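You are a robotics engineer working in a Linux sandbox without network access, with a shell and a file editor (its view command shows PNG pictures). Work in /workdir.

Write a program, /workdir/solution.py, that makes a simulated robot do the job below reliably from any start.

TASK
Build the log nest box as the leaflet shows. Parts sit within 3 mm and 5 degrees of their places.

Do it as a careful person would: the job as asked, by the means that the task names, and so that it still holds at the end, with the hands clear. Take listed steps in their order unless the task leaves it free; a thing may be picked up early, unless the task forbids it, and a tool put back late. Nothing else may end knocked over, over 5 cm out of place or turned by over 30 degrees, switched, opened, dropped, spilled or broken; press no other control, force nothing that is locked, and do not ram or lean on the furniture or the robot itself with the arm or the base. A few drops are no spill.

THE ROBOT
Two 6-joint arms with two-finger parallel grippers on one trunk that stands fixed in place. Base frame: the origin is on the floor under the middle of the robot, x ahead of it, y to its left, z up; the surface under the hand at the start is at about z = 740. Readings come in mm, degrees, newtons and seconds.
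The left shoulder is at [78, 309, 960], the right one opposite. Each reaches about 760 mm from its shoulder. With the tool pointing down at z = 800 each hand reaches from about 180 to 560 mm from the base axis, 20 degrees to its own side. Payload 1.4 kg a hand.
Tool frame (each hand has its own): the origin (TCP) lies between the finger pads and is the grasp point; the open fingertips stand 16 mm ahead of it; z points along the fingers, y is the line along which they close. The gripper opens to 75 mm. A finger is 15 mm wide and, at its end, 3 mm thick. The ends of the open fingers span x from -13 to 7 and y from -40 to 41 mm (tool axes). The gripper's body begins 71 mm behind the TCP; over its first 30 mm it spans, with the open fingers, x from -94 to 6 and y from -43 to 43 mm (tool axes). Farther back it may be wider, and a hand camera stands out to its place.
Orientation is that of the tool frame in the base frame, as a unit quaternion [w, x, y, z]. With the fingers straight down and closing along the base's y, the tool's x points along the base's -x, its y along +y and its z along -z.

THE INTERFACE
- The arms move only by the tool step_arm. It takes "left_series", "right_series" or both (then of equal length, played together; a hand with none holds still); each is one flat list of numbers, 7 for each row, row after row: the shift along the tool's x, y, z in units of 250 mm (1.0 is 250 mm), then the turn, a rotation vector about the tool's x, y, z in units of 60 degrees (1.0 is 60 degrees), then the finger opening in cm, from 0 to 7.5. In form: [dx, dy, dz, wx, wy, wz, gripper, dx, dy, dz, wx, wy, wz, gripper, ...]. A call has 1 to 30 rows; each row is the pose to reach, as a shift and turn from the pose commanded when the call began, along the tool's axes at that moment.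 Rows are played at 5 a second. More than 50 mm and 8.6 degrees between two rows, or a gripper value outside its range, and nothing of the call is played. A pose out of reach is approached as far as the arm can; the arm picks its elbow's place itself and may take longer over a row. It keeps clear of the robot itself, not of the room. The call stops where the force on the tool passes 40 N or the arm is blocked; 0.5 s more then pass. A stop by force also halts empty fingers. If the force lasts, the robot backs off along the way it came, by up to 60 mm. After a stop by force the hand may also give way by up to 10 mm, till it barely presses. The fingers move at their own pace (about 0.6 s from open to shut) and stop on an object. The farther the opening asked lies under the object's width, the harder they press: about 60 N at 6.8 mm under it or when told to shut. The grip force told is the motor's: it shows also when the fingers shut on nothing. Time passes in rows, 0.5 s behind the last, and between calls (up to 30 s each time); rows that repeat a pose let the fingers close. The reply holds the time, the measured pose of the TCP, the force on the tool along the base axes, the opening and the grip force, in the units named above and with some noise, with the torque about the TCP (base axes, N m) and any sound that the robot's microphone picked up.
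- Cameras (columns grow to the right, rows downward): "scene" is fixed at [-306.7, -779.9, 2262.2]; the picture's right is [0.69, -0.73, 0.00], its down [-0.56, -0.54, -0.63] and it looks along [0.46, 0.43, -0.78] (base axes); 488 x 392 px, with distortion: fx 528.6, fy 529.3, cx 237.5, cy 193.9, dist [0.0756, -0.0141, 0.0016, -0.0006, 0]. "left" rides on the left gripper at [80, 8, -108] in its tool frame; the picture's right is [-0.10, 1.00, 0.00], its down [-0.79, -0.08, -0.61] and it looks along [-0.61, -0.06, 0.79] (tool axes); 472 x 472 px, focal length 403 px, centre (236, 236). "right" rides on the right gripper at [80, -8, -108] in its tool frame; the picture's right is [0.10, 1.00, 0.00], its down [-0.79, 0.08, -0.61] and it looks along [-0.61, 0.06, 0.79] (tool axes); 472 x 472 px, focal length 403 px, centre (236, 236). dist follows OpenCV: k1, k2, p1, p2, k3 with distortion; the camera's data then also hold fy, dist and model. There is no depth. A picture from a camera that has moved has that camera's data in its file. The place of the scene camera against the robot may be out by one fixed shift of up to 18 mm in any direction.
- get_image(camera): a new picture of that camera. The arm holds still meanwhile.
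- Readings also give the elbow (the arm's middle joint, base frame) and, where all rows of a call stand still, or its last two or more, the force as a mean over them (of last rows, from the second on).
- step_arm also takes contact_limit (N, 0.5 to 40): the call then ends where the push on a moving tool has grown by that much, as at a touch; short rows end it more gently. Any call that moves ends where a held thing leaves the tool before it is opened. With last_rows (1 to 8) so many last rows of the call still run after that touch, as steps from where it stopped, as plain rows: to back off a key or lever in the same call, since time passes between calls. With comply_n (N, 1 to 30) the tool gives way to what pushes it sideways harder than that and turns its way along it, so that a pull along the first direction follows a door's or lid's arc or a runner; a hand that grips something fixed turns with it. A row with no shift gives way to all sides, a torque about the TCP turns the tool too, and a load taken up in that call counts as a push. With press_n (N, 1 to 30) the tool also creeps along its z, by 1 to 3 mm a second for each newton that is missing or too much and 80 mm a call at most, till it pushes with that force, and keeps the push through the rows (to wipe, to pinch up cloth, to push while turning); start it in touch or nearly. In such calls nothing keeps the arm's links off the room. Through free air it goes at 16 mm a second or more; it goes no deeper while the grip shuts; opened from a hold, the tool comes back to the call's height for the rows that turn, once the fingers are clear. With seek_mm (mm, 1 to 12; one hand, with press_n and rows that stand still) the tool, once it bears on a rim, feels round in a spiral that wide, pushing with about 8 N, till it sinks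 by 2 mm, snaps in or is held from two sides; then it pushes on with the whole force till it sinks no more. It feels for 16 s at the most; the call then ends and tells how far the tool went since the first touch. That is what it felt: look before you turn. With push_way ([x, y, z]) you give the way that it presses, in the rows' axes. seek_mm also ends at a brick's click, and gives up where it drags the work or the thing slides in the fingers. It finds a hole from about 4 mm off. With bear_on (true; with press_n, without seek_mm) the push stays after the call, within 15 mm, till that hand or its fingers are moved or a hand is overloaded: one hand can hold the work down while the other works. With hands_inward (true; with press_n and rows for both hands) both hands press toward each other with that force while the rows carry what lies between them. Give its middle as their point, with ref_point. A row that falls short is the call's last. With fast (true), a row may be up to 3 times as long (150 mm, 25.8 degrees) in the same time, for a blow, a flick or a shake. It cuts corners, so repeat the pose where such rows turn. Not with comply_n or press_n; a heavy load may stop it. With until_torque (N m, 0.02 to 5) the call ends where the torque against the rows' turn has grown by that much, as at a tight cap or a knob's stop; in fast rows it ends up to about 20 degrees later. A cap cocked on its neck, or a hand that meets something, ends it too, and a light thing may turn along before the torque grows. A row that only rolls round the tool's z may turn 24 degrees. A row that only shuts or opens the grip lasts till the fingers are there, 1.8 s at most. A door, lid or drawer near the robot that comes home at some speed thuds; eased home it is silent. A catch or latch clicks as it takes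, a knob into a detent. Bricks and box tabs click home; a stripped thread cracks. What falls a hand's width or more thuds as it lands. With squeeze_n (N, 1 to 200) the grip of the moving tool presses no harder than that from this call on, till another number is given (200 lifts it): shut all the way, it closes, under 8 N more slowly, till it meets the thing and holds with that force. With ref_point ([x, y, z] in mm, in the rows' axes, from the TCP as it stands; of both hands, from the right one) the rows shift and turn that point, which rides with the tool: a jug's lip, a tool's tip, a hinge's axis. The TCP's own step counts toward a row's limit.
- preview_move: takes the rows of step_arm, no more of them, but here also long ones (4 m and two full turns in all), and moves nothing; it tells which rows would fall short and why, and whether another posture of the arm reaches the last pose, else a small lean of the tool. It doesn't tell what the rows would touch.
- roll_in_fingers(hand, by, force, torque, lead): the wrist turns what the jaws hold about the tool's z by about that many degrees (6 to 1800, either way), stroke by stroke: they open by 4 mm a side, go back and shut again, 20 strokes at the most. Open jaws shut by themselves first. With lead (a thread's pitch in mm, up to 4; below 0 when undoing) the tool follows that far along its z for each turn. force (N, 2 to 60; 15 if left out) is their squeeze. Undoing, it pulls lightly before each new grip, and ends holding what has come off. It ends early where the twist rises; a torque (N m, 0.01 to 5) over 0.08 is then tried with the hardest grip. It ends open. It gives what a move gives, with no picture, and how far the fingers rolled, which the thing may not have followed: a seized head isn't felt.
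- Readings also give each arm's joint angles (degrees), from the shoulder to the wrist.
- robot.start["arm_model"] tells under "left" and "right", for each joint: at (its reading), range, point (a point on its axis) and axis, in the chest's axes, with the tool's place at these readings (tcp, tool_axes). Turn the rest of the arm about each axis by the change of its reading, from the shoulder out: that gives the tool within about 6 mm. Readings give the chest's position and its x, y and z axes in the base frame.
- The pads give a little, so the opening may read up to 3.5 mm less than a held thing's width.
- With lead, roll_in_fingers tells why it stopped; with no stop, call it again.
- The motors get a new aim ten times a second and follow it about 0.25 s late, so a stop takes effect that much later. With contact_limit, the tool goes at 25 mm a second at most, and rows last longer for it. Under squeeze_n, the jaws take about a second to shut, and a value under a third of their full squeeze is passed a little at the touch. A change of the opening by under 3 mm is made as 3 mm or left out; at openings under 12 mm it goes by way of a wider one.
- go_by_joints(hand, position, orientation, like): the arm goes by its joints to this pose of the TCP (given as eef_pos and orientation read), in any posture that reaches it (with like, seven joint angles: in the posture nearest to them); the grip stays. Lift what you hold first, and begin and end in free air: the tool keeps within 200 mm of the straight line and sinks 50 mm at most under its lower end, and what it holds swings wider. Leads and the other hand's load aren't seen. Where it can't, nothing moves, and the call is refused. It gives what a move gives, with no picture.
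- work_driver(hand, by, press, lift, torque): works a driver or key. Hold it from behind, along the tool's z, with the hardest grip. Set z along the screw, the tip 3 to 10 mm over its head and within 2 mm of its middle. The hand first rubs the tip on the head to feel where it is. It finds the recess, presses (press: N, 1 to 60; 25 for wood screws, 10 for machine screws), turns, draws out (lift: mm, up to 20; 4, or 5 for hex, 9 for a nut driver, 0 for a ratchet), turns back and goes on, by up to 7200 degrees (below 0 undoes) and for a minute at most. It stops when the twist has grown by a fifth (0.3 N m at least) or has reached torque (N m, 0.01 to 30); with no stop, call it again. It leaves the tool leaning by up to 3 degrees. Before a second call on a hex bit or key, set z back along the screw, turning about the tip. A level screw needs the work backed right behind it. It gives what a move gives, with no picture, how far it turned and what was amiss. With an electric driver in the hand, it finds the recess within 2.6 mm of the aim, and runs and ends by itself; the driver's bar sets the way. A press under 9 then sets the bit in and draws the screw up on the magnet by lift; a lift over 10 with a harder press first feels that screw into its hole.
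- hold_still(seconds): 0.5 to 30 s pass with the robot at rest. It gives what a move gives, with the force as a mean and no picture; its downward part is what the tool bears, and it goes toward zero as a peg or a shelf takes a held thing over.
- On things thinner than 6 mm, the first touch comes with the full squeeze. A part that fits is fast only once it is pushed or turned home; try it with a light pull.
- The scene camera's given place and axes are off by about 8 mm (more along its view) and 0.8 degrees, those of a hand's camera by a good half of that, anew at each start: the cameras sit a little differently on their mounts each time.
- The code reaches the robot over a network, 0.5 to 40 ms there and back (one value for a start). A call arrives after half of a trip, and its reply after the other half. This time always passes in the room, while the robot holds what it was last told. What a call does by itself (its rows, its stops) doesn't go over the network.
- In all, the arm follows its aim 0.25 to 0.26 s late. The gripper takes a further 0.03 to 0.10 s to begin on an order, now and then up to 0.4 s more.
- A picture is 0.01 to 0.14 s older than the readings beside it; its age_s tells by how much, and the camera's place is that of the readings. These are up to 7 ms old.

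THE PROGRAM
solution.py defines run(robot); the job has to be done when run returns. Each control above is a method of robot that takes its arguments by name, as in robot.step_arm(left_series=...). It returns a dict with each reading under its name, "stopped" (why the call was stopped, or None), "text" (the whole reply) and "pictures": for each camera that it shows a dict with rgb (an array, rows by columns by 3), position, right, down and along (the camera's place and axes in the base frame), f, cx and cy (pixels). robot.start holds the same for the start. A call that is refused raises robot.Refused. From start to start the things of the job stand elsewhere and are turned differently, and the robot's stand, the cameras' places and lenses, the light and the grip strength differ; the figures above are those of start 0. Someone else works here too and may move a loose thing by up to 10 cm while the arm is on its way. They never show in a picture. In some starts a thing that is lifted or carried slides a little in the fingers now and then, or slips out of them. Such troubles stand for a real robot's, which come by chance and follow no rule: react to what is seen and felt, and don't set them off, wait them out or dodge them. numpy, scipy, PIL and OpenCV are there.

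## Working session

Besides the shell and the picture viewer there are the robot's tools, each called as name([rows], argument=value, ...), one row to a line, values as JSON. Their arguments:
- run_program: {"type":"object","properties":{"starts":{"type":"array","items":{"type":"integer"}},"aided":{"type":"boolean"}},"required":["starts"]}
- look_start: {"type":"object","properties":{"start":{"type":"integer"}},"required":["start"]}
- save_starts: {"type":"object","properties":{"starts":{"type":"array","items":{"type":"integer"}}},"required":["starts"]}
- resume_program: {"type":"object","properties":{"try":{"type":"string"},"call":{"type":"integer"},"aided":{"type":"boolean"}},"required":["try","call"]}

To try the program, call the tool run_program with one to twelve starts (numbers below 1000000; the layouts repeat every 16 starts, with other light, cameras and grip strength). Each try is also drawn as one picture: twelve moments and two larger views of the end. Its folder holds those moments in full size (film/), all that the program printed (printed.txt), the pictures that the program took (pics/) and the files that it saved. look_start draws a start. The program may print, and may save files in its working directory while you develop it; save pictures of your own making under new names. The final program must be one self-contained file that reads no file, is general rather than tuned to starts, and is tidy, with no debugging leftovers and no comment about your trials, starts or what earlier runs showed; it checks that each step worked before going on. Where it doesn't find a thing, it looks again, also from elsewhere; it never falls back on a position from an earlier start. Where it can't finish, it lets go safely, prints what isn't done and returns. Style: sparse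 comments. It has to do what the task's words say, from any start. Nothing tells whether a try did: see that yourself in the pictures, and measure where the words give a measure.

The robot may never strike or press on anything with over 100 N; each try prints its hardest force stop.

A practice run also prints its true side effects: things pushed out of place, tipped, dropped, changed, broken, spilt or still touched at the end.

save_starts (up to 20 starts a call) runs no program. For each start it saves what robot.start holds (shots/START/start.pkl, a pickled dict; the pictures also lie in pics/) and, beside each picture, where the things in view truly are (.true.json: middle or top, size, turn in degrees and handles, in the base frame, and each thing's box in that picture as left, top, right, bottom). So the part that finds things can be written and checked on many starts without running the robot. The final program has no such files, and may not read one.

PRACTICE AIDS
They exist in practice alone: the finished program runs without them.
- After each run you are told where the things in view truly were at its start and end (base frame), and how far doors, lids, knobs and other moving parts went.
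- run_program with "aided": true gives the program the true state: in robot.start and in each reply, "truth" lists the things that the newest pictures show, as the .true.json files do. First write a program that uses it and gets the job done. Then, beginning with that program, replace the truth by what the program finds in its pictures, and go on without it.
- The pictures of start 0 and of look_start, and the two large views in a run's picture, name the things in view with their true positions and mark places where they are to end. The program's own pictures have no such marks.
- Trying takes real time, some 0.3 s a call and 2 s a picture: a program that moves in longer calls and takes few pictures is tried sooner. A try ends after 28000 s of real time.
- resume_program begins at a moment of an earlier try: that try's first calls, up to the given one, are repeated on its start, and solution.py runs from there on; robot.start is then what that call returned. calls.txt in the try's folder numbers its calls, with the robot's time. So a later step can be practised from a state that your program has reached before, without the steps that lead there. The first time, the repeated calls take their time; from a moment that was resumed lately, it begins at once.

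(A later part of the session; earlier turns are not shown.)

```bash
cd /workdir; cat > solution.py <<'E'
import numpy as np, time, pickle
from scipy.spatial.transform import Rotation as Rot
def q2R(q): return Rot.from_quat([q[1],q[2],q[3],q[0]]).as_matrix()
def R2q(R):
    x,y,z,w=Rot.from_matrix(R).as_quat(); return [w,x,y,z]
DOWN=np.diag([-1.,1,-1])
def Rz(a): return Rot.from_euler('z',a,degrees=True).as_matrix()
def Ry(a): return Rot.from_euler('y',a,degrees=True).as_matrix()
class Arm:
    def __init__(s,robot,h):
        s.r=robot;s.h=h;s.p=np.array(robot.start[h+'_eef_pos']);s.R=q2R(robot.start[h+'_orientation']);s.g=7.5
    def go(s,p,R,g=None,step=40,hold=1,**kw):
        p=np.array(p,float)
        if g is not None: s.g=g
        d=s.R.T@(p-s.p); w=Rot.from_matrix(s.R.T@R).as_rotvec(degrees=True)
        n=int(max(1,np.ceil(np.linalg.norm(d)/step),np.ceil(np.linalg.norm(w)/8)))
        rows=[]
        for i in list(range(1,n+1))+[n]*hold: rows+=list(d*i/n/250)+list(w*i/n/60)+[s.g]
        t=time.time()
        o=s.r.step_arm(**{s.h+'_series':[float(x) for x in rows]},**kw)
        s.p=p;s.R=R
        e=np.array(o[s.h+'_eef_pos'])-p; er=Rot.from_matrix(q2R(o[s.h+'_orientation'])@R.T).as_rotvec(degrees=True)
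        print(s.h,p,'err',e.round(1),er.round(2),'F',o[s.h+'_ft_force'],'stop',o['stopped'],list(o['pictures']),'t %.1f'%(time.time()-t),o['clock'],o[s.h+'_joint angles'])
        return o
def run(robot):
    print([k for k in dir(robot) if not k.startswith('_')])
    print(robot.start.get('truth'))
    L=Arm(robot,'left');R=Arm(robot,'right')
    o=L.go([450,250,1000],Ry(-20)@DOWN,g=7.5); print(o['text']); print(o.keys())
    t=time.time();o=robot.get_image(camera='left'); print(o['text'],time.time()-t); print(o.keys())
    for p,a in [([600,200,1000],-20),([680,200,950],-25),([680,100,950],-25),([680,280,950],-25),([720,200,900],-35),([720,100,900],-35)]:
        o=L.go(p,Ry(a)@DOWN)
        o=robot.get_image(camera='left')
    print(o.get('truth'))
    o=robot.get_image(camera='scene')
E
```

```text
(no output)
```

run_program(starts=[0], aided=true)

```text
start 0: the program ran to its end; ended at 10 s after 15 calls; force stops 0; side effects: none; picture: runs/003_start0/film.png
truly, at the start (base frame, mm): nest box floor middle [591.0, 58.0, 755.0], turned 94.0 degrees; long log middle [373.0, 283.0, 754.0], turned -78.0 degrees; long log middle [428.0, 264.0, 754.0], turned -90.0 degrees; short log middle [576.0, -117.0, 754.0], turned -5.0 degrees; short log middle [443.0, -163.0, 754.0], turned -1.0 degrees; long log middle [488.0, 268.0, 754.0], turned -92.0 degrees; long log middle [530.0, 275.0, 754.0], turned -91.0 degrees; short log middle [501.0, -232.0, 754.0], turned -24.0 degrees; short log middle [467.0, -460.0, 754.0], turned 163.0 degrees; long log middle [583.0, 306.0, 754.0], turned -91.0 degrees; long log middle [754.0, 235.0, 754.0], turned 102.0 degrees; short log middle [459.0, -311.0, 754.0], turned 4.0 degrees; short log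 middle [454.0, -387.0, 754.0], turned 13.0 degrees; long log middle [661.0, 353.0, 754.0], turned -96.0 degrees; long log middle [360.0, 27.0, 754.0], turned -85.0 degrees; holed gable middle [453.0, 433.0, 772.0], turned 28.0 degrees
truly, at the end (base frame, mm): nest box floor middle [591.0, 58.0, 755.0], turned 94.0 degrees; long log middle [373.0, 283.0, 754.0], turned -78.0 degrees; long log middle [428.0, 264.0, 754.0], turned -90.0 degrees; short log middle [576.0, -117.0, 754.0], turned -5.0 degrees; short log middle [443.0, -163.0, 754.0], turned -1.0 degrees; long log middle [488.0, 268.0, 754.0], turned -92.0 degrees; long log middle [530.0, 275.0, 754.0], turned -91.0 degrees; short log middle [501.0, -232.0, 754.0], turned -24.0 degrees; short log middle [467.0, -460.0, 754.0], turned 163.0 degrees; long log middle [583.0, 306.0, 754.0], turned -91.0 degrees; long log middle [754.0, 235.0, 754.0], turned 102.0 degrees; short log middle [459.0, -311.0, 754.0], turned 4.0 degrees; short log middle [454.0, -387.0, 754.0], turned 13.0 degrees; long log middle [661.0, 353.0, 754.0], turned -96.0 degrees; long log middle [360.0, 27.0, 754.0], turned -85.0 degrees; holed gable middle [453.0, 433.0, 772.0], turned 28.0 degrees
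34.2] [-0.44  4.84 -0.5 ] F [3.2, 0.9, 0.7] stop None [] t 2.4 8.1 [-1.2, 41.3, 0.0, 61.2, 47.3, 88.8, -1.2]
left [720. 100. 900.] err [-130.5  107.4   46.4] [-0.44  3.06 -0.5 ] F [-2.2, 0.6, -0.7] stop None [] t 2.2 9.5 [10.7, 42.1, 0.0, 57.5, 48.8, 94.9, 9.0]
[{'name': 'nest box floor', 'centre': [591.0, 58.0, 755.0], 'size': [170.0, 190.0, 30.0], 'yaw': 94.0, 'tilt': 0, 'foot_top_z': [740.0, 770.0]}, {'name': 'long log', 'centre': [373.0, 283.0, 754.0], 'size': [175.0, 18.0, 28.0], 'yaw': -78.0, 'tilt': 0, 'foot_top_z': [740.0, 768.0]}, {'name': 'long log', 'centre': [428.0, 264.0, 754.0], 'size': [175.0, 18.0, 28.0], 'yaw': -90.0, 'tilt': 0, 'foot_top_z': [740.0, 768.0]}, {'name': 'short log', 'centre': [576.0, -117.0, 754.0], 'size': [150.0, 18.0, 28.0], 'yaw': -5.0, 'tilt': 0, 'foot_top_z': [740.0, 768.0]}, {'name': 'short log', 'centre': [443.0, -163.0, 754.0], 'size': [150.0, 18.0, 28.0], 'yaw': -1.0, 'tilt': 0, 'foot_top_z': [740.0, 768.0]}, {'name': 'long log', 'centre': [488.0, 268.0, 754.0], 'size': [175.0, 18.0, 28.0], 'yaw': -92.0, 'tilt': 0, 'foot_top_z': [740.0, 768.0]}, {'name': 'long log', 'centre': [530.0, 275.0, 754.0], 'size': [175.0, 18.0, 28.0], 'yaw': -91.0, 'tilt': 0, 'foot_top_z': [740.0, 768.0]}, {'name': 'short log', 'centre': [501.0, -232.0, 754.0], 'size': [150.0, 18.0, 28.0], 'yaw': -24.0, 'tilt': 0, 'foot_top_z': [740.0, 768.0]}, {'name': 'short log', 'centre': [467.0, -460.0, 754.0], 'size': [150.0, 18.0, 28.0], 'yaw': 163.0, 'tilt': 0, 'foot_top_z': [740.0, 768.0]}, {'name': 'long log', 'centre': [583.0, 306.0, 754.0], 'size': [175.0, 18.0, 28.0], 'yaw': -91.0, 'tilt': 0, 'foot_top_z': [740.0, 768.0]}, {'name': 'long log', 'centre': [754.0, 235.0, 754.0], 'size': [175.0, 18.0, 28.0], 'yaw': 102.0, 'tilt': 0, 'foot_top_z': [740.0, 768.0]},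 {'name': 'short log', 'centre': [459.0, -311.0, 754.0], 'size': [150.0, 18.0, 28.0], 'yaw': 4.0, 'tilt': 0, 'foot_top_z': [740.0, 768.0]}, {'name': 'short log', 'centre': [454.0, -387.0, 754.0], 'size': [150.0, 18.0, 28.0], 'yaw': 13.0, 'tilt': 0, 'foot_top_z': [740.0, 768.0]}, {'name': 'long log', 'centre': [661.0, 353.0, 754.0], 'size': [175.0, 18.0, 28.0], 'yaw': -96.0, 'tilt': 0, 'foot_top_z': [740.0, 768.0]}, {'name': 'long log', 'centre': [360.0, 27.0, 754.0], 'size': [175.0, 18.0, 28.0], 'yaw': -85.0, 'tilt': 0, 'foot_top_z': [740.0, 768.0]}, {'name': 'holed gable', 'centre': [453.0, 433.0, 772.0], 'size': [150.0, 18.0, 64.0], 'yaw': 28.0, 'tilt': 0, 'foot_top_z': [740.0, 804.0]}]
```

```bash
cd /workdir; ls -R runs/003_start0; cut -c1-400 runs/003_start0/printed.txt; cat runs/003_start0/calls.txt | cut -c1-200
```

```text
runs/003_start0:
calls.txt
film
film.png
pics
printed.txt
solution.py

runs/003_start0/film:
00_0s.png
01_0s.png
02_7s.png
03_7s.png
04_7s.png
05_7s.png
06_10s.png
07_10s.png
08_10s.png
09_10s.png
10_10s.png
11_10s.png

runs/003_start0/pics:
000_left.json
000_left.png
000_right.json
000_right.png
000_scene.json
000_scene.png
002_left.json
002_left.png
004_left.json
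004_left.png
006_left.json
006_left.png
008_left.json
008_left.png
011_left.json
011_left.png
013_left.json
013_left.png
015_left.json
015_left.png
016_scene.json
016_scene.png
['Refused', 'start']
[{'name': 'nest box floor', 'centre': [591.0, 58.0, 755.0], 'size': [170.0, 190.0, 30.0], 'yaw': 94.0, 'tilt': 0, 'foot_top_z': [740.0, 770.0]}, {'name': 'long log', 'centre': [373.0, 283.0, 754.0], 'size': [175.0, 18.0, 28.0], 'yaw': -78.0, 'tilt': 0, 'foot_top_z': [740.0, 768.0]}, {'name': 'long log', 'centre': [428.0, 264.0, 754.0], 'size': [175.0, 18.0, 28.0], 'yaw': -90.0, 'tilt': 0, 'foot_to
left [ 450.  250. 1000.] err [-4.3  0.   0. ] [-0.05  0.55 -0.36] F [-2.4, -0.4, -2.2] stop None [] t 3.7 2.2 [7.7, 17.6, 0.0, 79.5, 63.6, 92.5, 6.9]
clock: 2.2
left_eef_pos: [445.7, 250.0, 1000.0]
left_orientation: [0.169, 0.003, 0.986, -0.001]
left_ft_force: [-2.4, -0.4, -2.2]
left_ft_torque: [-0.02, 0.03, 0.02]
left_gripper_width: 75.1
left_gripper_force: 0.1
left_joint angles: [7.7, 17.6, 0.0, 79.5, 63.6, 92.5, 6.9]
left_elbow: [159.2, 287.0, 1211.9]
right_eef_pos: [349.5, -181.6, 960.1]
right_orientation: [-0.002, -0.001, 1.0, 0.003]
right_ft_force: [-0.4, 0.2, -0.2]
right_ft_torque: [-0.01, 0.03, 0.05]
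right_gripper_width: 75.1
right_gripper_force: 0.1
right_joint angles: [19.3, 18.1, 0.0, 88.1, 73.9, 89.5, 19.2]
right_elbow: [156.0, -266.0, 1211.1]
left joints allow a turn about the tool's z of: [130.0, -110.0]
chest position: [-0.1, 0.1, 960.1]
chest axes: [[1.0, 0.0, 0.0], [0.0, 1.0, 0.0], [0.0, 0.0, 1.0]]
dict_keys(['stopped', 'text', 'clock', 'left_eef_pos', 'left_orientation', 'left_ft_force', 'left_ft_torque', 'left_gripper_width', 'left_gripper_force', 'left_joint angles', 'left_elbow', 'right_eef_pos', 'right_orientation', 'right_ft_force', 'right_ft_torque', 'right_gripper_width', 'right_gripper_force', 'right_joint angles', 'right_elbow', "left joints allow a turn about the tool's z of", 'ch
taken 1.3506176471710205
dict_keys(['stopped', 'text', 'taken', 'truth', 'pictures'])
left [ 600.  200. 1000.] err [-53.4  19.5   3.4] [-0.15 -0.62 -0.49] F [-2.7, 2.0, -0.7] stop None [] t 2.4 3.3 [9.7, 53.6, 0.0, 19.9, 86.2, 93.1, 8.6]
left [680. 200. 950.] err [-125.4   19.    47.5] [-0.29  3.68 -0.3 ] F [-0.7, 0.1, 0.7] stop None [] t 1.6 4.2 [9.6, 56.7, 0.0, 15.3, 86.9, 93.1, 8.7]
left [680. 100. 950.] err [-126.4  109.    48.2] [-0.31  3.44 -0.19] F [-1.7, -0.3, 1.7] stop None [] t 1.3 5.0 [10.8, 56.9, 0.0, 14.8, 87.0, 93.6, 10.0]
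left [680. 280. 950.] err [-126.9  107.9   49.1] [0.26 2.99 0.41] F [-3.9, -0.6, -0.8] stop None [] t 3.0 6.8 [-10.4, 51.8, 0.0, 24.7, 81.7, 86.5, -9.4]
left [720. 200. 900.] err [-130.9  108.9   34.2] [-0.44  4.84 -0.5 ] F [3.2, 0.9, 0.7] stop None [] t 2.4 8.1 [-1.2, 41.3, 0.0, 61.2, 47.3, 88.8, -1.2]
left [720. 100. 900.] err [-130.5  107.4   46.4] [-0.44  3.06 -0.5 ] F [-2.2, 0.6, -0.7] stop None [] t 2.2 9.5 [10.7, 42.1, 0.0, 57.5, 48.8, 94.9, 9.0]
[{'name': 'nest box floor', 'centre': [591.0, 58.0, 755.0], 'size': [170.0, 190.0, 30.0], 'yaw': 94.0, 'tilt': 0, 'foot_top_z': [740.0, 770.0]}, {'name': 'long log', 'centre': [373.0, 283.0, 754.0], 'size': [175.0, 18.0, 28.0], 'yaw': -78.0, 'tilt': 0, 'foot_top_z': [740.0, 768.0]}, {'name': 'long log', 'centre': [428.0, 264.0, 754.0], 'size': [175.0, 18.0, 28.0], 'yaw': -90.0, 'tilt': 0, 'foot_to
1 2.2 s step_arm
2 2.2 s get_image
3 3.3 s step_arm
4 3.4 s get_image
5 4.2 s step_arm
6 4.2 s get_image
7 5.0 s step_arm
8 5.0 s get_image
9 6.8 s step_arm
10 6.8 s get_image
11 8.1 s step_arm
12 8.1 s get_image
13 9.5 s step_arm
14 9.5 s get_image
15 9.6 s get_image
```

View /workdir/runs/003_start0/film.png

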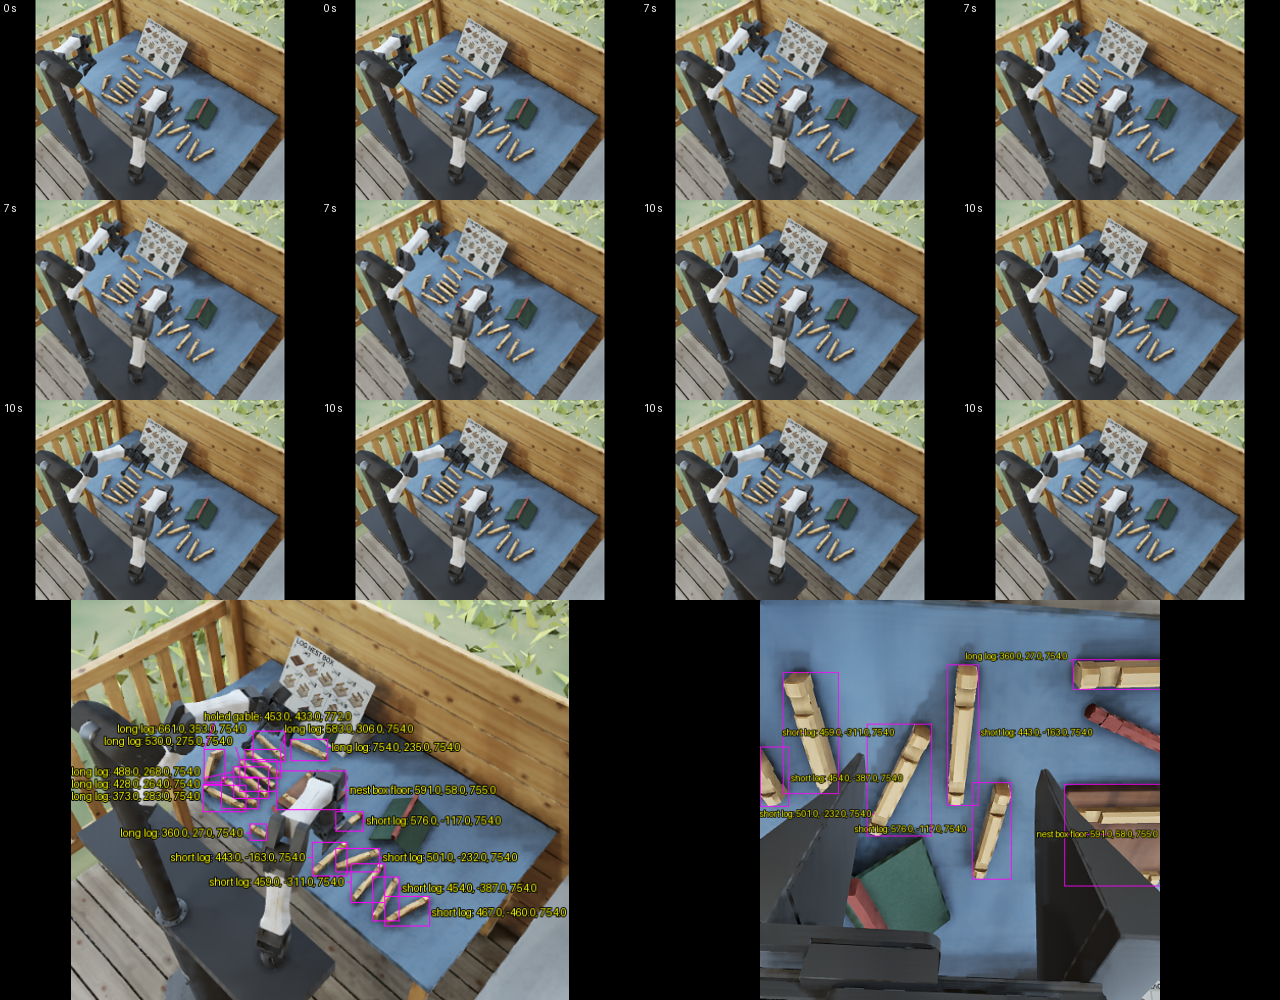

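```bash
cd /workdir; python3 -c "
import cv2,numpy as np
a=[cv2.resize(cv2.imread(f'runs/003_start0/pics/{n:03d}_left.png')[::-1,::-1],None,fx=1.4,fy=1.4,interpolation=cv2.INTER_CUBIC) for n in (2,4,8,11,13,15)]
cv2.imwrite('v/a.png',np.vstack([np.hstack(a[:3]),np.hstack(a[3:])]))"; python3 -c "
import cv2;print(cv2.imread('/workdir/runs/003_start0/film/00_0s.png').shape)"
```

```text
(400, 640, 3)
```

View /workdir/v/a.png

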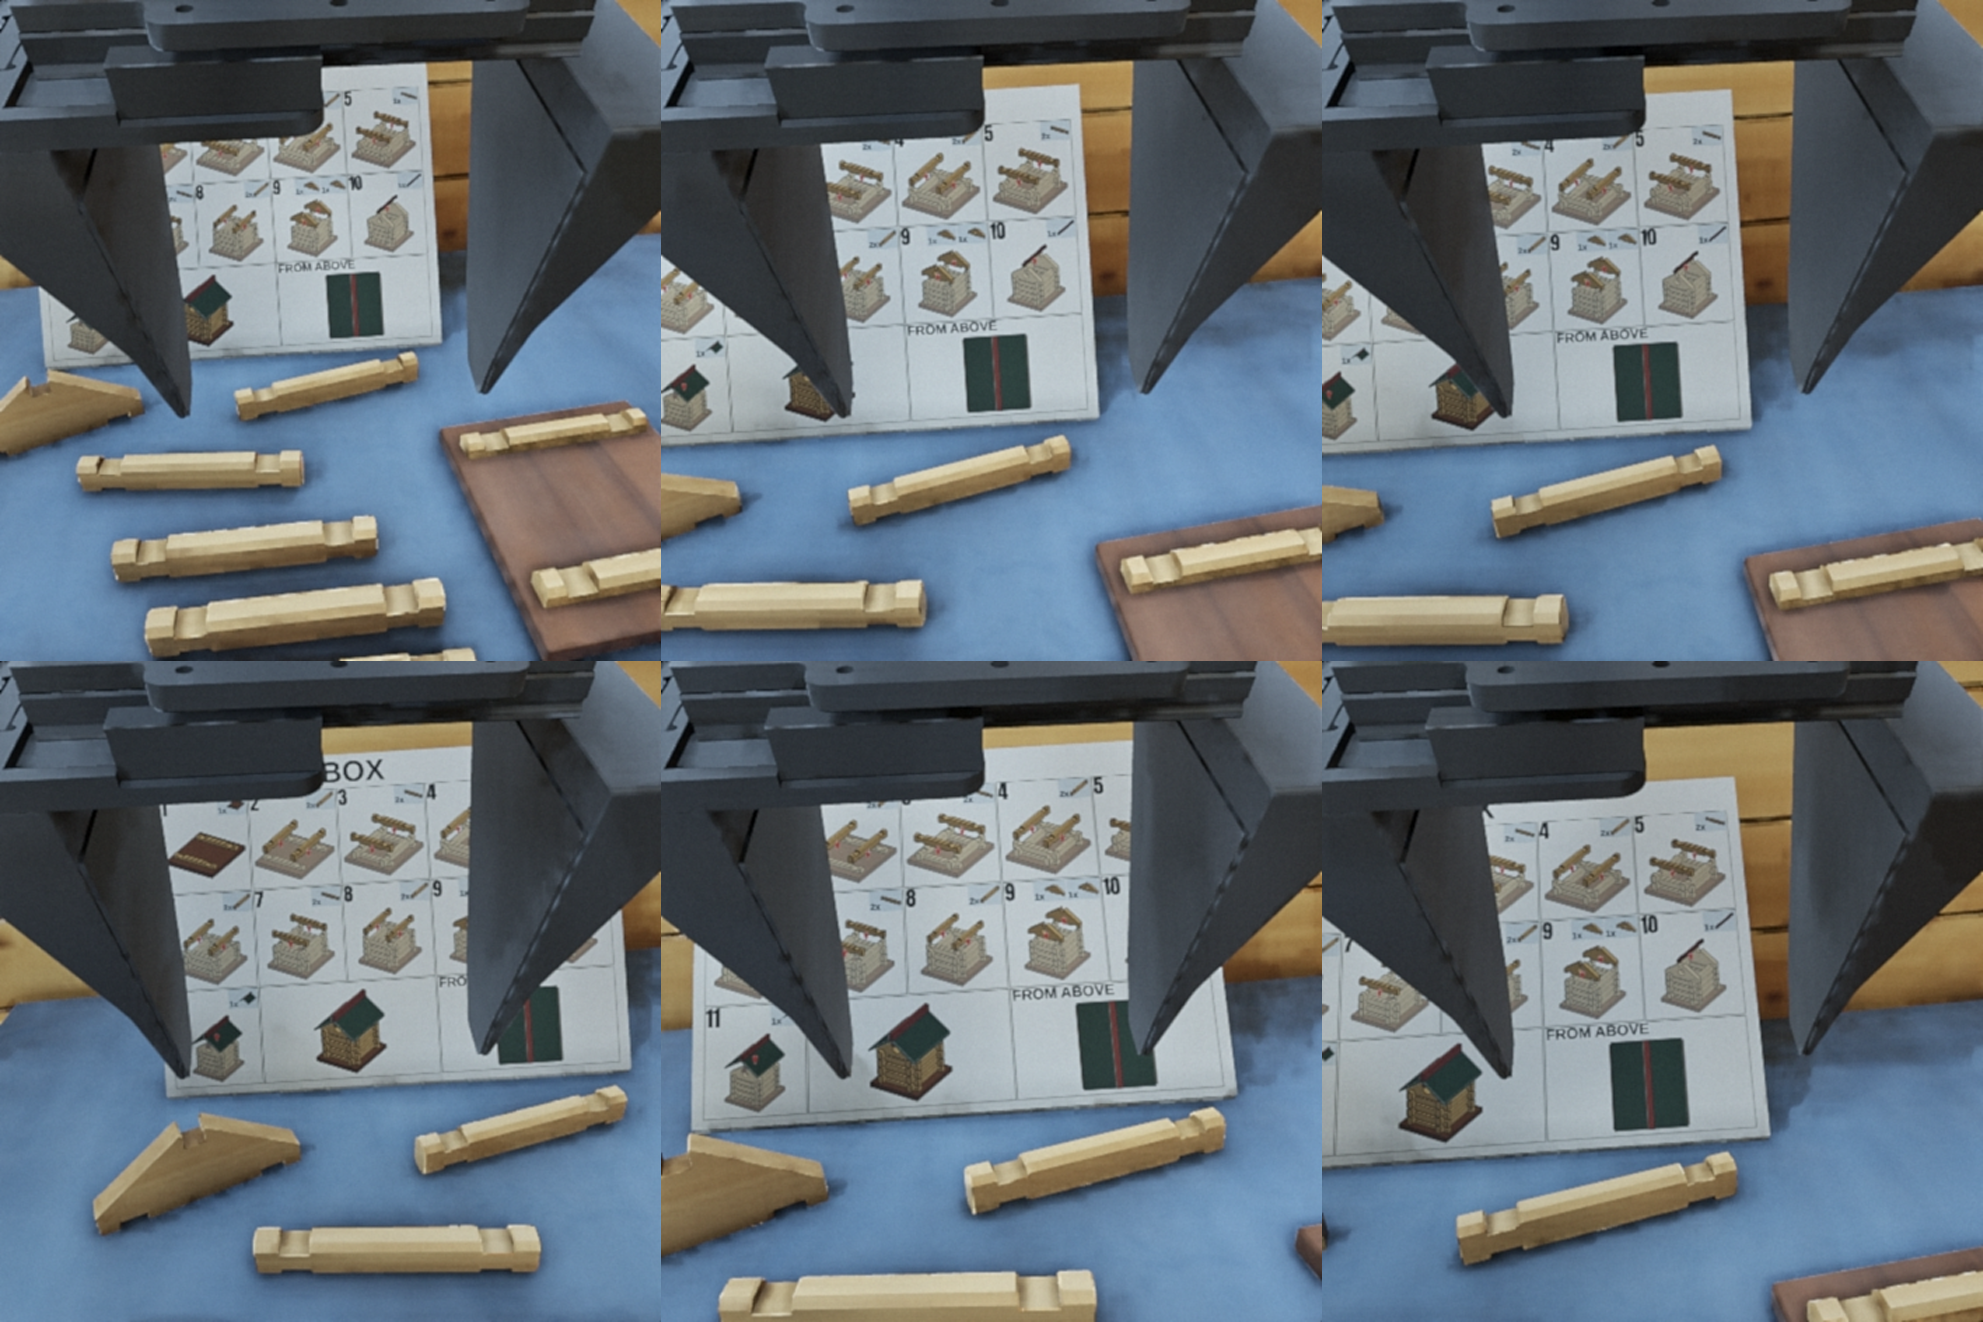

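```bash
cd /workdir; mkdir -p dev; cat > dev/kin.py <<'E'
import numpy as np
from scipy.spatial.transform import Rotation as Rot
def q2R(q): return Rot.from_quat([q[1],q[2],q[3],q[0]]).as_matrix()
def R2q(R):
    x,y,z,w=Rot.from_matrix(R).as_quat(); return [float(w),float(x),float(y),float(z)]
DOWN=np.diag([-1.,1,-1])
def skew(a): return np.array([[0,-a[2],a[1]],[a[2],0,-a[0]],[-a[1],a[0],0.]])
def rexp(v):
    t=np.sqrt(v[0]*v[0]+v[1]*v[1]+v[2]*v[2])
    if t<1e-9: return np.eye(3)
    K=skew(np.asarray(v)/t); return np.eye(3)+np.sin(t)*K+(1-np.cos(t))*K@K
def rlog(R): return Rot.from_matrix(R).as_rotvec()
def Rx(a): return rexp([np.radians(a),0,0])
def Ry(a): return rexp([0,np.radians(a),0])
def Rz(a): return rexp([0,0,np.radians(a)])
IDX=[0,1,3,4,5,6]
class Kin:
    def __init__(s,start,h):
        m=start['arm_model'][h]; c=np.array([0,0,960.])
        s.q0=np.array(m['at'])[IDX]; s.rng=np.array(m['range'])[IDX]
        s.pt=np.array(m['point'])[IDX]+c; s.ax=np.array(m['axis'])[IDX]; s.ax/=np.linalg.norm(s.ax,axis=1)[:,None]
        s.tcp=np.array(m['tcp'])+c; s.R0=Rot.from_matrix(np.array(m['tool_axes']).T).as_matrix()
    def fk(s,q,jac=False):
        R=np.eye(3);t=np.zeros(3);P=[];A=[]
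        for i in range(6):
            P.append(R@s.pt[i]+t);A.append(R@s.ax[i])
            r=rexp(s.ax[i]*np.radians(q[i]-s.q0[i])); t=t+R@(s.pt[i]-r@s.pt[i]); R=R@r
        p=R@s.tcp+t; R=R@s.R0
        if not jac: return p,R
        A=np.array(A);P=np.array(P)
        return p,R,np.vstack([np.cross(A,p-P).T,A.T]),P
    def ik(s,p,R,q=None,margin=3):
        lo=s.rng[:,0]+margin;hi=s.rng[:,1]-margin
        if q is None:
            q=np.array([0,35,80,60,90,0.]); 
            q[0]=s.q0[0]+s.ax[0][2]*np.degrees(np.arctan2(p[1]-s.pt[0][1],p[0]-s.pt[0][0])-np.arctan2(*(s.pt[3]-s.pt[0])[1::-1]))
            _,Rc,J,_=s.fk(q,True); x=Rc.T@R[:,0]; q[5]=np.clip(np.degrees(np.arctan2(x[1],x[0])),-110,110)
        q=np.array(q,float)
        W=np.array([1,1,1,200,200,200.])
        for it in range(40):
            pc,Rc,J,_=s.fk(q,True)
            e=np.r_[p-pc,rlog(R@Rc.T)]*W
            if np.abs(e).max()<0.02: return q,0.
            J=J*W[:,None]
            dq=np.degrees(np.linalg.solve(J.T@J+np.eye(6)*(20+np.linalg.norm(e)*20),J.T@e))
            q=np.clip(q+dq*min(1,25/np.abs(dq).max()),lo,hi)
        return q,np.linalg.norm(e)
E
cat > dev/reach.py <<'E'
import pickle,numpy as np
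from kin import *
st=pickle.load(open('../shots/0/start.pkl','rb'))
np.set_printoptions(precision=2,suppress=True)
for h in ['left','right']:
    K=Kin(st,h)
    for q in ([0,0,90,90,90,0],[0,90,2,0,90,0]):
        p,R,J,P=K.fk(q,True);print(h,q,p,'\n',R,'\n',P,'\n',J[3:].T)
K=Kin(st,'left')
print(K.fk([7.7,17.6,79.5,63.6,92.5,6.9])[0],'vs 445.7,250,1000', K.fk([10.7, 42.1, 57.5, 48.8, 94.9, 9.0])[0],'vs 589.5 207.4 946.4')
for z in (757,820,880,940,980):
  for ang in (0,30,45,60,75,90,105):
    out=[]
    for pitch in (-30,0,15,30,45,60):
        R=Rz(ang)@Ry(-pitch)@DOWN
        ok=[D for D in range(100,760,10) if K.ik(np.array([60+D,300,z]),R)[1]<0.5]
        out.append('%3d-%3d'%(min(ok),max(ok)) if ok else '   -   ')
    print(z,ang,*out)
E
cd dev; time python3 reach.py
```

```text
left [0, 0, 90, 90, 90, 0] [ 280.99  299.94 1043.66] 
 [[-1.  0. -0.]
 [ 0.  1. -0.]
 [ 0. -0. -1.]] 
 [[  60.    300.    919.1 ]
 [  80.04  299.96  960.  ]
 [  80.01  299.98 1223.99]
 [ 325.03  299.93 1283.98]
 [ 364.53  300.02 1209.96]
 [ 325.07  300.02 1174.67]] 
 [[ 0.  0. -1.]
 [-0.  1.  0.]
 [-0.  1. -0.]
 [-0.  1.  0.]
 [ 1.  0.  0.]
 [ 0.  0.  1.]]
left [0, 90, 2, 0, 90, 0] [829.62 299.96 959.02] 
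 [[-0.03  0.    1.  ]
 [ 0.    1.   -0.  ]
 [-1.    0.   -0.03]] 
 [[  60.    300.    919.1 ]
 [  80.04  299.96  960.  ]
 [ 344.02  299.98  960.03]
 [ 590.99  299.94 1011.43]
 [ 666.34  300.03 1048.32]
 [ 700.23  300.03 1007.65]] 
 [[ 0.    0.   -1.  ]
 [-0.    1.    0.  ]
 [-0.    1.   -0.  ]
 [-0.    1.   -0.  ]
 [ 0.03  0.    1.  ]
 [-1.    0.    0.03]]
right [0, 0, 90, 90, 90, 0] [ 280.97 -300.02 1043.65] 
 [[-1. -0. -0.]
 [-0.  1.  0.]
 [ 0.  0. -1.]] 
 [[  60.   -300.    919.1 ]
 [  80.05 -299.95  960.  ]
 [  79.99 -299.96 1223.94]
 [ 324.93 -300.02 1283.99]
 [ 364.49 -300.04 1210.  ]
 [ 324.98 -299.99 1174.69]] 
 [[ 0.  0.  1.]
 [ 0.  1.  0.]
 [ 0.  1.  0.]
 [ 0.  1.  0.]
 [-1.  0. -0.]
 [ 0.  0. -1.]]
right [0, 90, 2, 0, 90, 0] [ 829.54 -300.02  959.19] 
 [[-0.03 -0.    1.  ]
 [-0.    1.    0.  ]
 [-1.   -0.   -0.03]] 
 [[  60.   -300.    919.1 ]
 [  80.05 -299.95  960.  ]
 [ 344.   -299.96  960.06]
 [ 590.88 -300.02 1011.52]
 [ 666.2  -300.05 1048.47]
 [ 700.12 -299.99 1007.75]] 
 [[ 0.    0.    1.  ]
 [ 0.    1.    0.  ]
 [ 0.    1.    0.  ]
 [ 0.    1.    0.  ]
 [-0.03  0.   -1.  ]
 [ 1.    0.   -0.03]]
[445.34 249.83 999.55] vs 445.7,250,1000 [589.48 207.37 946.72] vs 589.5 207.4 946.4
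757 0 100-350 100-490 130-550 200-610 260-670 330-720
757 30 100-360 100-490 130-550 190-600 230-650 270-690
757 45 100-390 100-500 130-540 170-590 190-630 140-660
757 60 100-420 100-510 120-540 140-570 110-600 180-620
757 75 100-460 100-520 120-540 110-550 150-560 260-560
757 90    -    110-530 110-530 120-530 270-510    -   
757 105    -       -       -       -       -       -   
820 0 100-320 100-480 100-540 150-610 240-670 310-720
820 30 100-340 100-480 100-540 110-590 200-650 270-690
820 45 100-370 100-490 100-540 100-580 100-620 140-660
820 60 100-400 100-500 100-530 100-560 110-590 180-620
820 75 100-450 100-510 100-530 100-540 150-550 260-550
820 90    -    100-520 100-520 120-510 270-500    -   
820 105    -       -       -       -       -       -   
880 0 100-270 100-450 100-530 100-590 130-660 270-710
880 30 100-290 100-460 100-520 100-580 100-640 130-690
880 45 100-320 100-470 100-520 100-570 100-610 140-660
880 60 100-360 100-480 100-510 100-550 110-580 180-610
880 75 100-420 100-490 100-510 100-520 150-530 260-540
880 90    -    100-500 100-500 120-490 270-470    -   
880 105    -       -       -       -       -       -   
940 0 100-150 100-410 100-500 100-570 100-640 170-700
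940 30 100-180 100-420 100-500 100-560 110-620 140-670
940 45 100-220 100-420 100-490 100-540 120-590 140-640
940 60 100-280 100-430 100-480 100-520 130-560 180-590
940 75 100-360 100-440 100-470 110-490 150-510 260-520
940 90    -    100-450 100-450 120-440 270-400    -   
940 105    -       -       -       -       -       -   
980 0    -    100-360 100-470 100-550 100-620 150-690
980 30    -    100-370 100-470 100-540 120-600 150-660
980 45    -    100-380 100-460 100-520 130-570 160-630
980 60    -    100-380 100-450 120-500 150-540 190-580
980 75    -    110-390 120-430 150-450 190-470 260-480
980 90    -    120-410 140-400 190-370    -       -   
980 105    -       -       -       -       -       -   
real	1m16.926s
user	1m16.565s
sys	0m0.060s
```

```bash
cd /workdir; cat > dev/base.py <<'E'
import numpy as np, time, pickle, cv2
from scipy.spatial.transform import Rotation as Rot
np.set_printoptions(precision=2,suppress=True,linewidth=200)
def q2R(q): return Rot.from_quat([q[1],q[2],q[3],q[0]]).as_matrix()
def R2q(R):
    x,y,z,w=Rot.from_matrix(R).as_quat(); return [float(w),float(x),float(y),float(z)]
DOWN=np.diag([-1.,1,-1])
def skew(a): return np.array([[0,-a[2],a[1]],[a[2],0,-a[0]],[-a[1],a[0],0.]])
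def rexp(v):
    t=np.sqrt(v[0]*v[0]+v[1]*v[1]+v[2]*v[2])
    if t<1e-9: return np.eye(3)
    K=skew(np.asarray(v)/t); return np.eye(3)+np.sin(t)*K+(1-np.cos(t))*K@K
def rlog(R): return Rot.from_matrix(R).as_rotvec()
def Rx(a): return rexp([np.radians(a),0,0])
def Ry(a): return rexp([0,np.radians(a),0])
def Rz(a): return rexp([0,0,np.radians(a)])
FORE=np.hypot(245,60); FA=np.degrees(np.arctan2(60,245))
def ik(h,p,R):
    sg=1 if h=='left' else -1
    W=p-44*R[:,0]-166.3*R[:,2]-np.array([60,300*sg,960])
    psi=np.degrees(np.arctan2(W[1],W[0]))
    M=Rz(-psi)@R@DOWN
    side=np.degrees(np.arcsin(np.clip(-M[1,2],-1,1))); pit=np.degrees(np.arctan2(M[0,2],M[2,2])); roll=np.degrees(np.arctan2(M[1,0],M[1,1]))
    r=np.hypot(W[0],W[1])-20+74*np.sin(np.radians(pit)); z=W[2]+74*np.cos(np.radians(pit))
    d=np.hypot(r,z); c=(d*d-264**2-FORE**2)/(2*264*FORE)
    if abs(c)>1: return None
    b=np.degrees(np.arccos(c))
    q2=np.degrees(np.arctan2(r,z))-np.degrees(np.arctan2(FORE*np.sin(np.radians(b)),264+FORE*c))
    q3=b+FA; q4=180+pit-q2-q3
    return np.array([-psi*sg,q2,q3,q4,90+side*sg,roll*sg])
def fk(h,q):
    sg=1 if h=='left' else -1
    A=Rz(-q[0]*sg); p=np.array([60,300*sg,960.])+A@[20,0,0]
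    p=p+A@Ry(q[1])@[0,0,264]; p=p+A@Ry(q[1]+q[2]-90)@[245,0,60]
    B=A@Ry(q[1]+q[2]+q[3]-180); p=p+B@[0,0,-74]
    R=B@Rx((q[4]-90)*sg)@Rz(q[5]*sg)@DOWN
    return p+44*R[:,0]+166.3*R[:,2],R
LO=np.array([-148,-88,2,-88,2,-118.]);HI=np.array([173,118,175,88,178,118.])
def ok(h,p,R,m=2):
    q=ik(h,np.array(p,float),R)
    return q is not None and (q>LO+m).all() and (q<HI-m).all() and q[2]>22
def J(o,h): return np.array(o[h+'_joint angles'])[[0,1,3,4,5,6]]
class Arm:
    def __init__(s,robot,h):
        s.r=robot;s.h=h;s.p=np.array(robot.start[h+'_eef_pos']);s.R=q2R(robot.start[h+'_orientation']);s.g=7.5;s.o=robot.start
        c=robot.start['pictures'][h]
        s.cp=s.R.T@(c['position']-s.p); s.cR=s.R.T@np.array([c['right'],c['down'],c['along']]).T
    def rows(s,poses,quiet=False,**kw):
        rows=[]
        for p,R,g in poses: rows+=list(s.R.T@(p-s.p)/250)+list(np.degrees(rlog(s.R.T@R))/60)+[g]
        t=time.time()
        o=s.o=s.r.step_arm(**{s.h+'_series':[float(x) for x in rows]},**kw)
        s.p,s.R,s.g=poses[-1]
        s.mp=np.array(o[s.h+'_eef_pos']);s.mR=q2R(o[s.h+'_orientation'])
        e=s.mp-s.p; er=np.degrees(rlog(s.mR@s.R.T))
        q=ik(s.h,s.p,s.R)
        if not quiet: print(s.h[0],s.p.round(1),'e',e,er,'dq',None if q is None else J(o,s.h)-q,'F',o[s.h+'_ft_force'],'w',o[s.h+'_gripper_width'],o[s.h+'_gripper_force'],o['stopped'],'t%.1f'%(time.time()-t),o['clock'])
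        if o['stopped']: s.p,s.R=s.mp,s.mR; print(o['text'][:400])
        return o
    def path(s,pts,g=None,step=40,hold=1):
        g=s.g if g is None else g; out=[];p0,R0=s.p,s.R
        for p,R in pts:
            p=np.array(p,float);w=rlog(R0.T@R)
            n=int(max(1,np.ceil(np.linalg.norm(p-p0)/step),np.ceil(np.degrees(np.linalg.norm(w))/8)))
            out+=[(p0+(p-p0)*i/n,R0@rexp(w*i/n),g) for i in range(1,n+1)];p0,R0=p,R
        return out+[out[-1]]*hold
    def via(s,pts,g=None,step=40,hold=1,**kw):
        P=s.path(pts,g,step,hold)
        for i in range(0,len(P),30): o=s.rows(P[i:i+30],**kw)
        return o
    def go(s,p,R,g=None,**kw): return s.via([(p,R)],g,**kw)
    def viewpose(s,P,az,tilt,d,row=200):
        R=Rz(az)@Ry(-tilt)@DOWN
        ray=s.cR@np.array([0,(row-236)/403,1]);ray/=np.linalg.norm(ray)
        return np.array(P,float)-R@(s.cp+d*ray),R
    def pic(s): return s.r.get_image(camera=s.h)['pictures'][s.h]
E
cat > dev/e2.py <<'E'
def views(A,name,P,L,zmin=800):
    for az,tilt,d in L:
        while True:
            p,R=A.viewpose(P,az,tilt,d)
            if p[2]>=zmin: break
            d+=5
        if not ok(A.h,p,R): print('skip',name,az,tilt,d);continue
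        up=lambda p:np.array([p[0],p[1],max(p[2],860)])
        A.via([(up(A.p),A.R),(up(p),R),(p,R)],hold=2)
        print('VIEW',name,az,tilt,d); A.pic()
def run(robot):
    L=Arm(robot,'left');R=Arm(robot,'right')
    for h in 'left','right': print(ik(h,np.array(robot.start[h+'_eef_pos']),q2R(robot.start[h+'_orientation'])),J(robot.start,h))
    R.go([300,-400,950],DOWN)
    views(L,'log',[313+25,609+62,760],[(-21,0,160),(-21,30,160),(69,0,160)],795)
    views(L,'hgable',[453,539,772],[(25,0,230),(25,35,230),(80,0,220)],830)
    views(L,'floor',[455,78,760],[(0,0,300),(-45,0,300),(-90,0,300),(0,35,260)],800)
    views(L,'sill',[395,125,765],[(0,0,160),(0,35,160),(-90,0,160)],797)
    L.go([L.p[0],L.p[1],900],L.R)
    for y in (350,250,150):
        L.go([600,y,880],Ry(-45)@DOWN);L.pic()
    L.go([300,400,900],DOWN)
    views(R,'roof',[580,-220,770],[(0,0,330),(60,0,300),(0,40,300),(-50,10,300)],850)
    views(R,'ridge',[600,0,750],[(30,10,250),(0,30,220)],810)
    R.go([R.p[0],R.p[1],900],R.R)
    p=np.array([400,-100,850.]);R.go(p,DOWN,hold=2)
    for i in range(3): R.go(p,DOWN,hold=4)
    for ax in range(3):
        for d in (1,2,4,6,8,10,8,6,4,2,0,-2,0):
            R.go(p+d*np.eye(3)[ax],DOWN,hold=1)
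E
cat dev/base.py dev/e2.py > solution.py
```

```text
(no output)
```

run_program(starts=[3], aided=true)

```text
start 3: the program ran to its end; ended at 105 s after 85 calls; force stops 0; side effects: none; picture: runs/004_start3/film.png
truly, at the start (base frame, mm): nest box floor middle [455.0, 78.0, 755.0], turned -90.0 degrees; long log middle [281.0, 296.0, 754.0], turned -76.0 degrees; long log middle [586.0, 275.0, 754.0], turned 89.0 degrees; short log middle [358.0, -67.0, 754.0], turned -16.0 degrees; short log middle [325.0, -304.0, 754.0], turned 5.0 degrees; long log middle [313.0, 609.0, 754.0], turned 69.0 degrees; long log middle [411.0, 332.0, 754.0], turned -111.0 degrees; short log middle [348.0, -157.0, 754.0], turned 8.0 degrees; short log middle [362.0, -218.0, 754.0], turned -2.0 degrees; long log middle [486.0, 279.0, 754.0], turned 95.0 degrees; long log middle [547.0, 307.0, 754.0], turned -93.0 degrees; short log middle [338.0, -260.0, 754.0], turned 1.0 degrees; short log middle [453.0, -407.0, 754.0], turned 24.0 degrees; long log middle [632.0, 264.0, 754.0], turned -85.0 degrees; long log middle [314.0, 65.0, 754.0], turned 91.0 degrees; holed gable middle [453.0, 539.0, 772.0], turned 115.0 degrees
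truly, at the end (base frame, mm): nest box floor middle [455.0, 78.0, 755.0], turned -90.0 degrees; long log middle [281.0, 296.0, 754.0], turned -76.0 degrees; long log middle [586.0, 275.0, 754.0], turned 89.0 degrees; short log middle [358.0, -67.0, 754.0], turned -16.0 degrees; short log middle [325.0, -304.0, 754.0], turned 5.0 degrees; long log middle [313.0, 609.0, 754.0], turned 69.0 degrees; long log middle [411.0, 332.0, 754.0], turned -111.0 degrees; short log middle [348.0, -157.0, 754.0], turned 8.0 degrees; short log middle [362.0, -218.0, 754.0], turned -2.0 degrees; long log middle [486.0, 279.0, 754.0], turned 95.0 degrees; long log middle [547.0, 307.0, 754.0], turned -93.0 degrees; short log middle [338.0, -260.0, 754.0], turned 1.0 degrees; short log middle [453.0, -407.0, 754.0], turned 24.0 degrees; long log middle [632.0, 264.0, 754.0], turned -85.0 degrees; long log middle [314.0, 65.0, 754.0], turned 91.0 degrees; holed gable middle [453.0, 539.0, 772.0], turned 115.0 degrees
ne t1.8 89.5
r [400. -98. 850.] e [ 1.   1.9 -0.4] [-0.23 -0.23 -0.  ] dq [ 0.25  0.35 -0.49  0.14  0.3   0.25] F [0.9, 0.5, -0.7] w 75.0 0.1 None t2.2 90.5
r [ 400. -100.  850.] e [ 1.1  1.9 -1. ] [-0.34 -0.11 -0.  ] dq [ 0.29  0.56 -0.75  0.19  0.3   0.29] F [1.0, 1.3, 0.6] w 75.0 0.1 None t1.7 91.4
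r [ 400. -102.  850.] e [-0.8  0.5 -3.2] [-0.57  0.34 -0.  ] dq [ 0.22  0.77 -0.41  0.24  0.3   0.32] F [2.9, 0.9, -1.1] w 75.0 0.1 None t1.6 92.3
r [ 400. -100.  850.] e [-1.  -1.4 -3.2] [-0.57  0.34 -0.  ] dq [ 0.09  0.56 -0.05  0.19  0.3   0.09] F [0.6, 0.7, -0.5] w 75.0 0.0 None t1.6 93.3
r [ 400. -100.  851.] e [-1.1 -1.4 -4.1] [-0.57  0.34 -0.  ] dq [0.09 0.63 0.07 0.   0.3  0.09] F [0.2, 1.5, -0.7] w 75.0 0.0 None t1.6 94.2
r [ 400. -100.  852.] e [-1.  -1.4 -5. ] [-0.57  0.34 -0.  ] dq [ 0.09  0.69  0.2  -0.19  0.3   0.09] F [0.2, 0.7, -1.5] w 75.0 0.0 None t1.5 95.2
r [ 400. -100.  854.] e [-1.7 -1.3 -6.8] [-0.69  0.57 -0.  ] dq [ 0.09  0.72  0.45 -0.27  0.3   0.09] F [1.2, 0.2, 0.4] w 75.0 0.0 None t2.1 96.1
r [ 400. -100.  856.] e [-2.2 -1.5 -8.3] [-0.8   0.69 -0.  ] dq [ 0.09  0.85  0.61 -0.45  0.3   0.09] F [-1.2, 0.3, -1.2] w 75.0 0.0 None t1.7 97.0
r [ 400. -100.  858.] e [-3.3 -2.4 -9.4] [-0.92  1.03 -0.  ] dq [ 0.09  0.97  0.77 -0.54  0.3   0.09] F [0.1, 0.0, -1.5] w 75.0 0.0 None t1.8 98.0
r [ 400. -100.  860.] e [ -2.9  -2.2 -10.1] [-0.92  0.92 -0.  ] dq [-0.01  1.09  0.73 -0.52  0.3   0.09] F [0.5, 0.0, -0.7] w 75.0 0.1 None t1.8 98.9
r [ 400. -100.  858.] e [-2.8 -1.9 -8.1] [-0.8   0.92 -0.  ] dq [ 0.09  0.97  0.47 -0.24  0.3   0.09] F [0.1, 0.3, -1.6] w 75.0 0.1 None t1.6 99.8
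r [ 400. -100.  856.] e [-2.6 -1.8 -6.2] [-0.8  0.8 -0. ] dq [0.09 0.85 0.21 0.05 0.3  0.09] F [0.1, 0.8, -0.5] w 75.0 0.1 None t1.5 100.8
r [ 400. -100.  854.] e [-2.  -1.4 -4.4] [-0.69  0.69 -0.  ] dq [ 0.09  0.72 -0.05  0.33  0.3   0.09] F [0.8, 0.4, -0.9] w 75.0 0.2 None t1.9 101.7
r [ 400. -100.  852.] e [-0.9 -1.3 -2.6] [-0.57  0.46 -0.  ] dq [-0.01  0.59 -0.3   0.51  0.3   0.09] F [0.8, 0.1, -0.9] w 75.0 0.0 None t1.8 102.6
r [ 400. -100.  850.] e [ 0.7 -0.3 -1. ] [-0.34  0.11 -0.  ] dq [ 0.09  0.46 -0.55  0.39  0.3   0.09] F [1.3, 1.3, 0.4] w 75.0 0.0 None t1.9 103.6
r [ 400. -100.  848.] e [ 0.2 -0.2 -0.4] [-0.34  0.11 -0.  ] dq [ 0.09  0.32 -0.39  0.27  0.3   0.09] F [1.3, 0.7, -0.2] w 75.0 0.0 None t2.1 104.5
r [ 400. -100.  850.] e [ 0.1 -0.2 -2.3] [-0.34  0.11 -0.  ] dq [ 0.09  0.46 -0.15 -0.01  0.3   0.09] F [1.1, 1.4, 0.1] w 75.0 0.1 None t1.9 105.5
```

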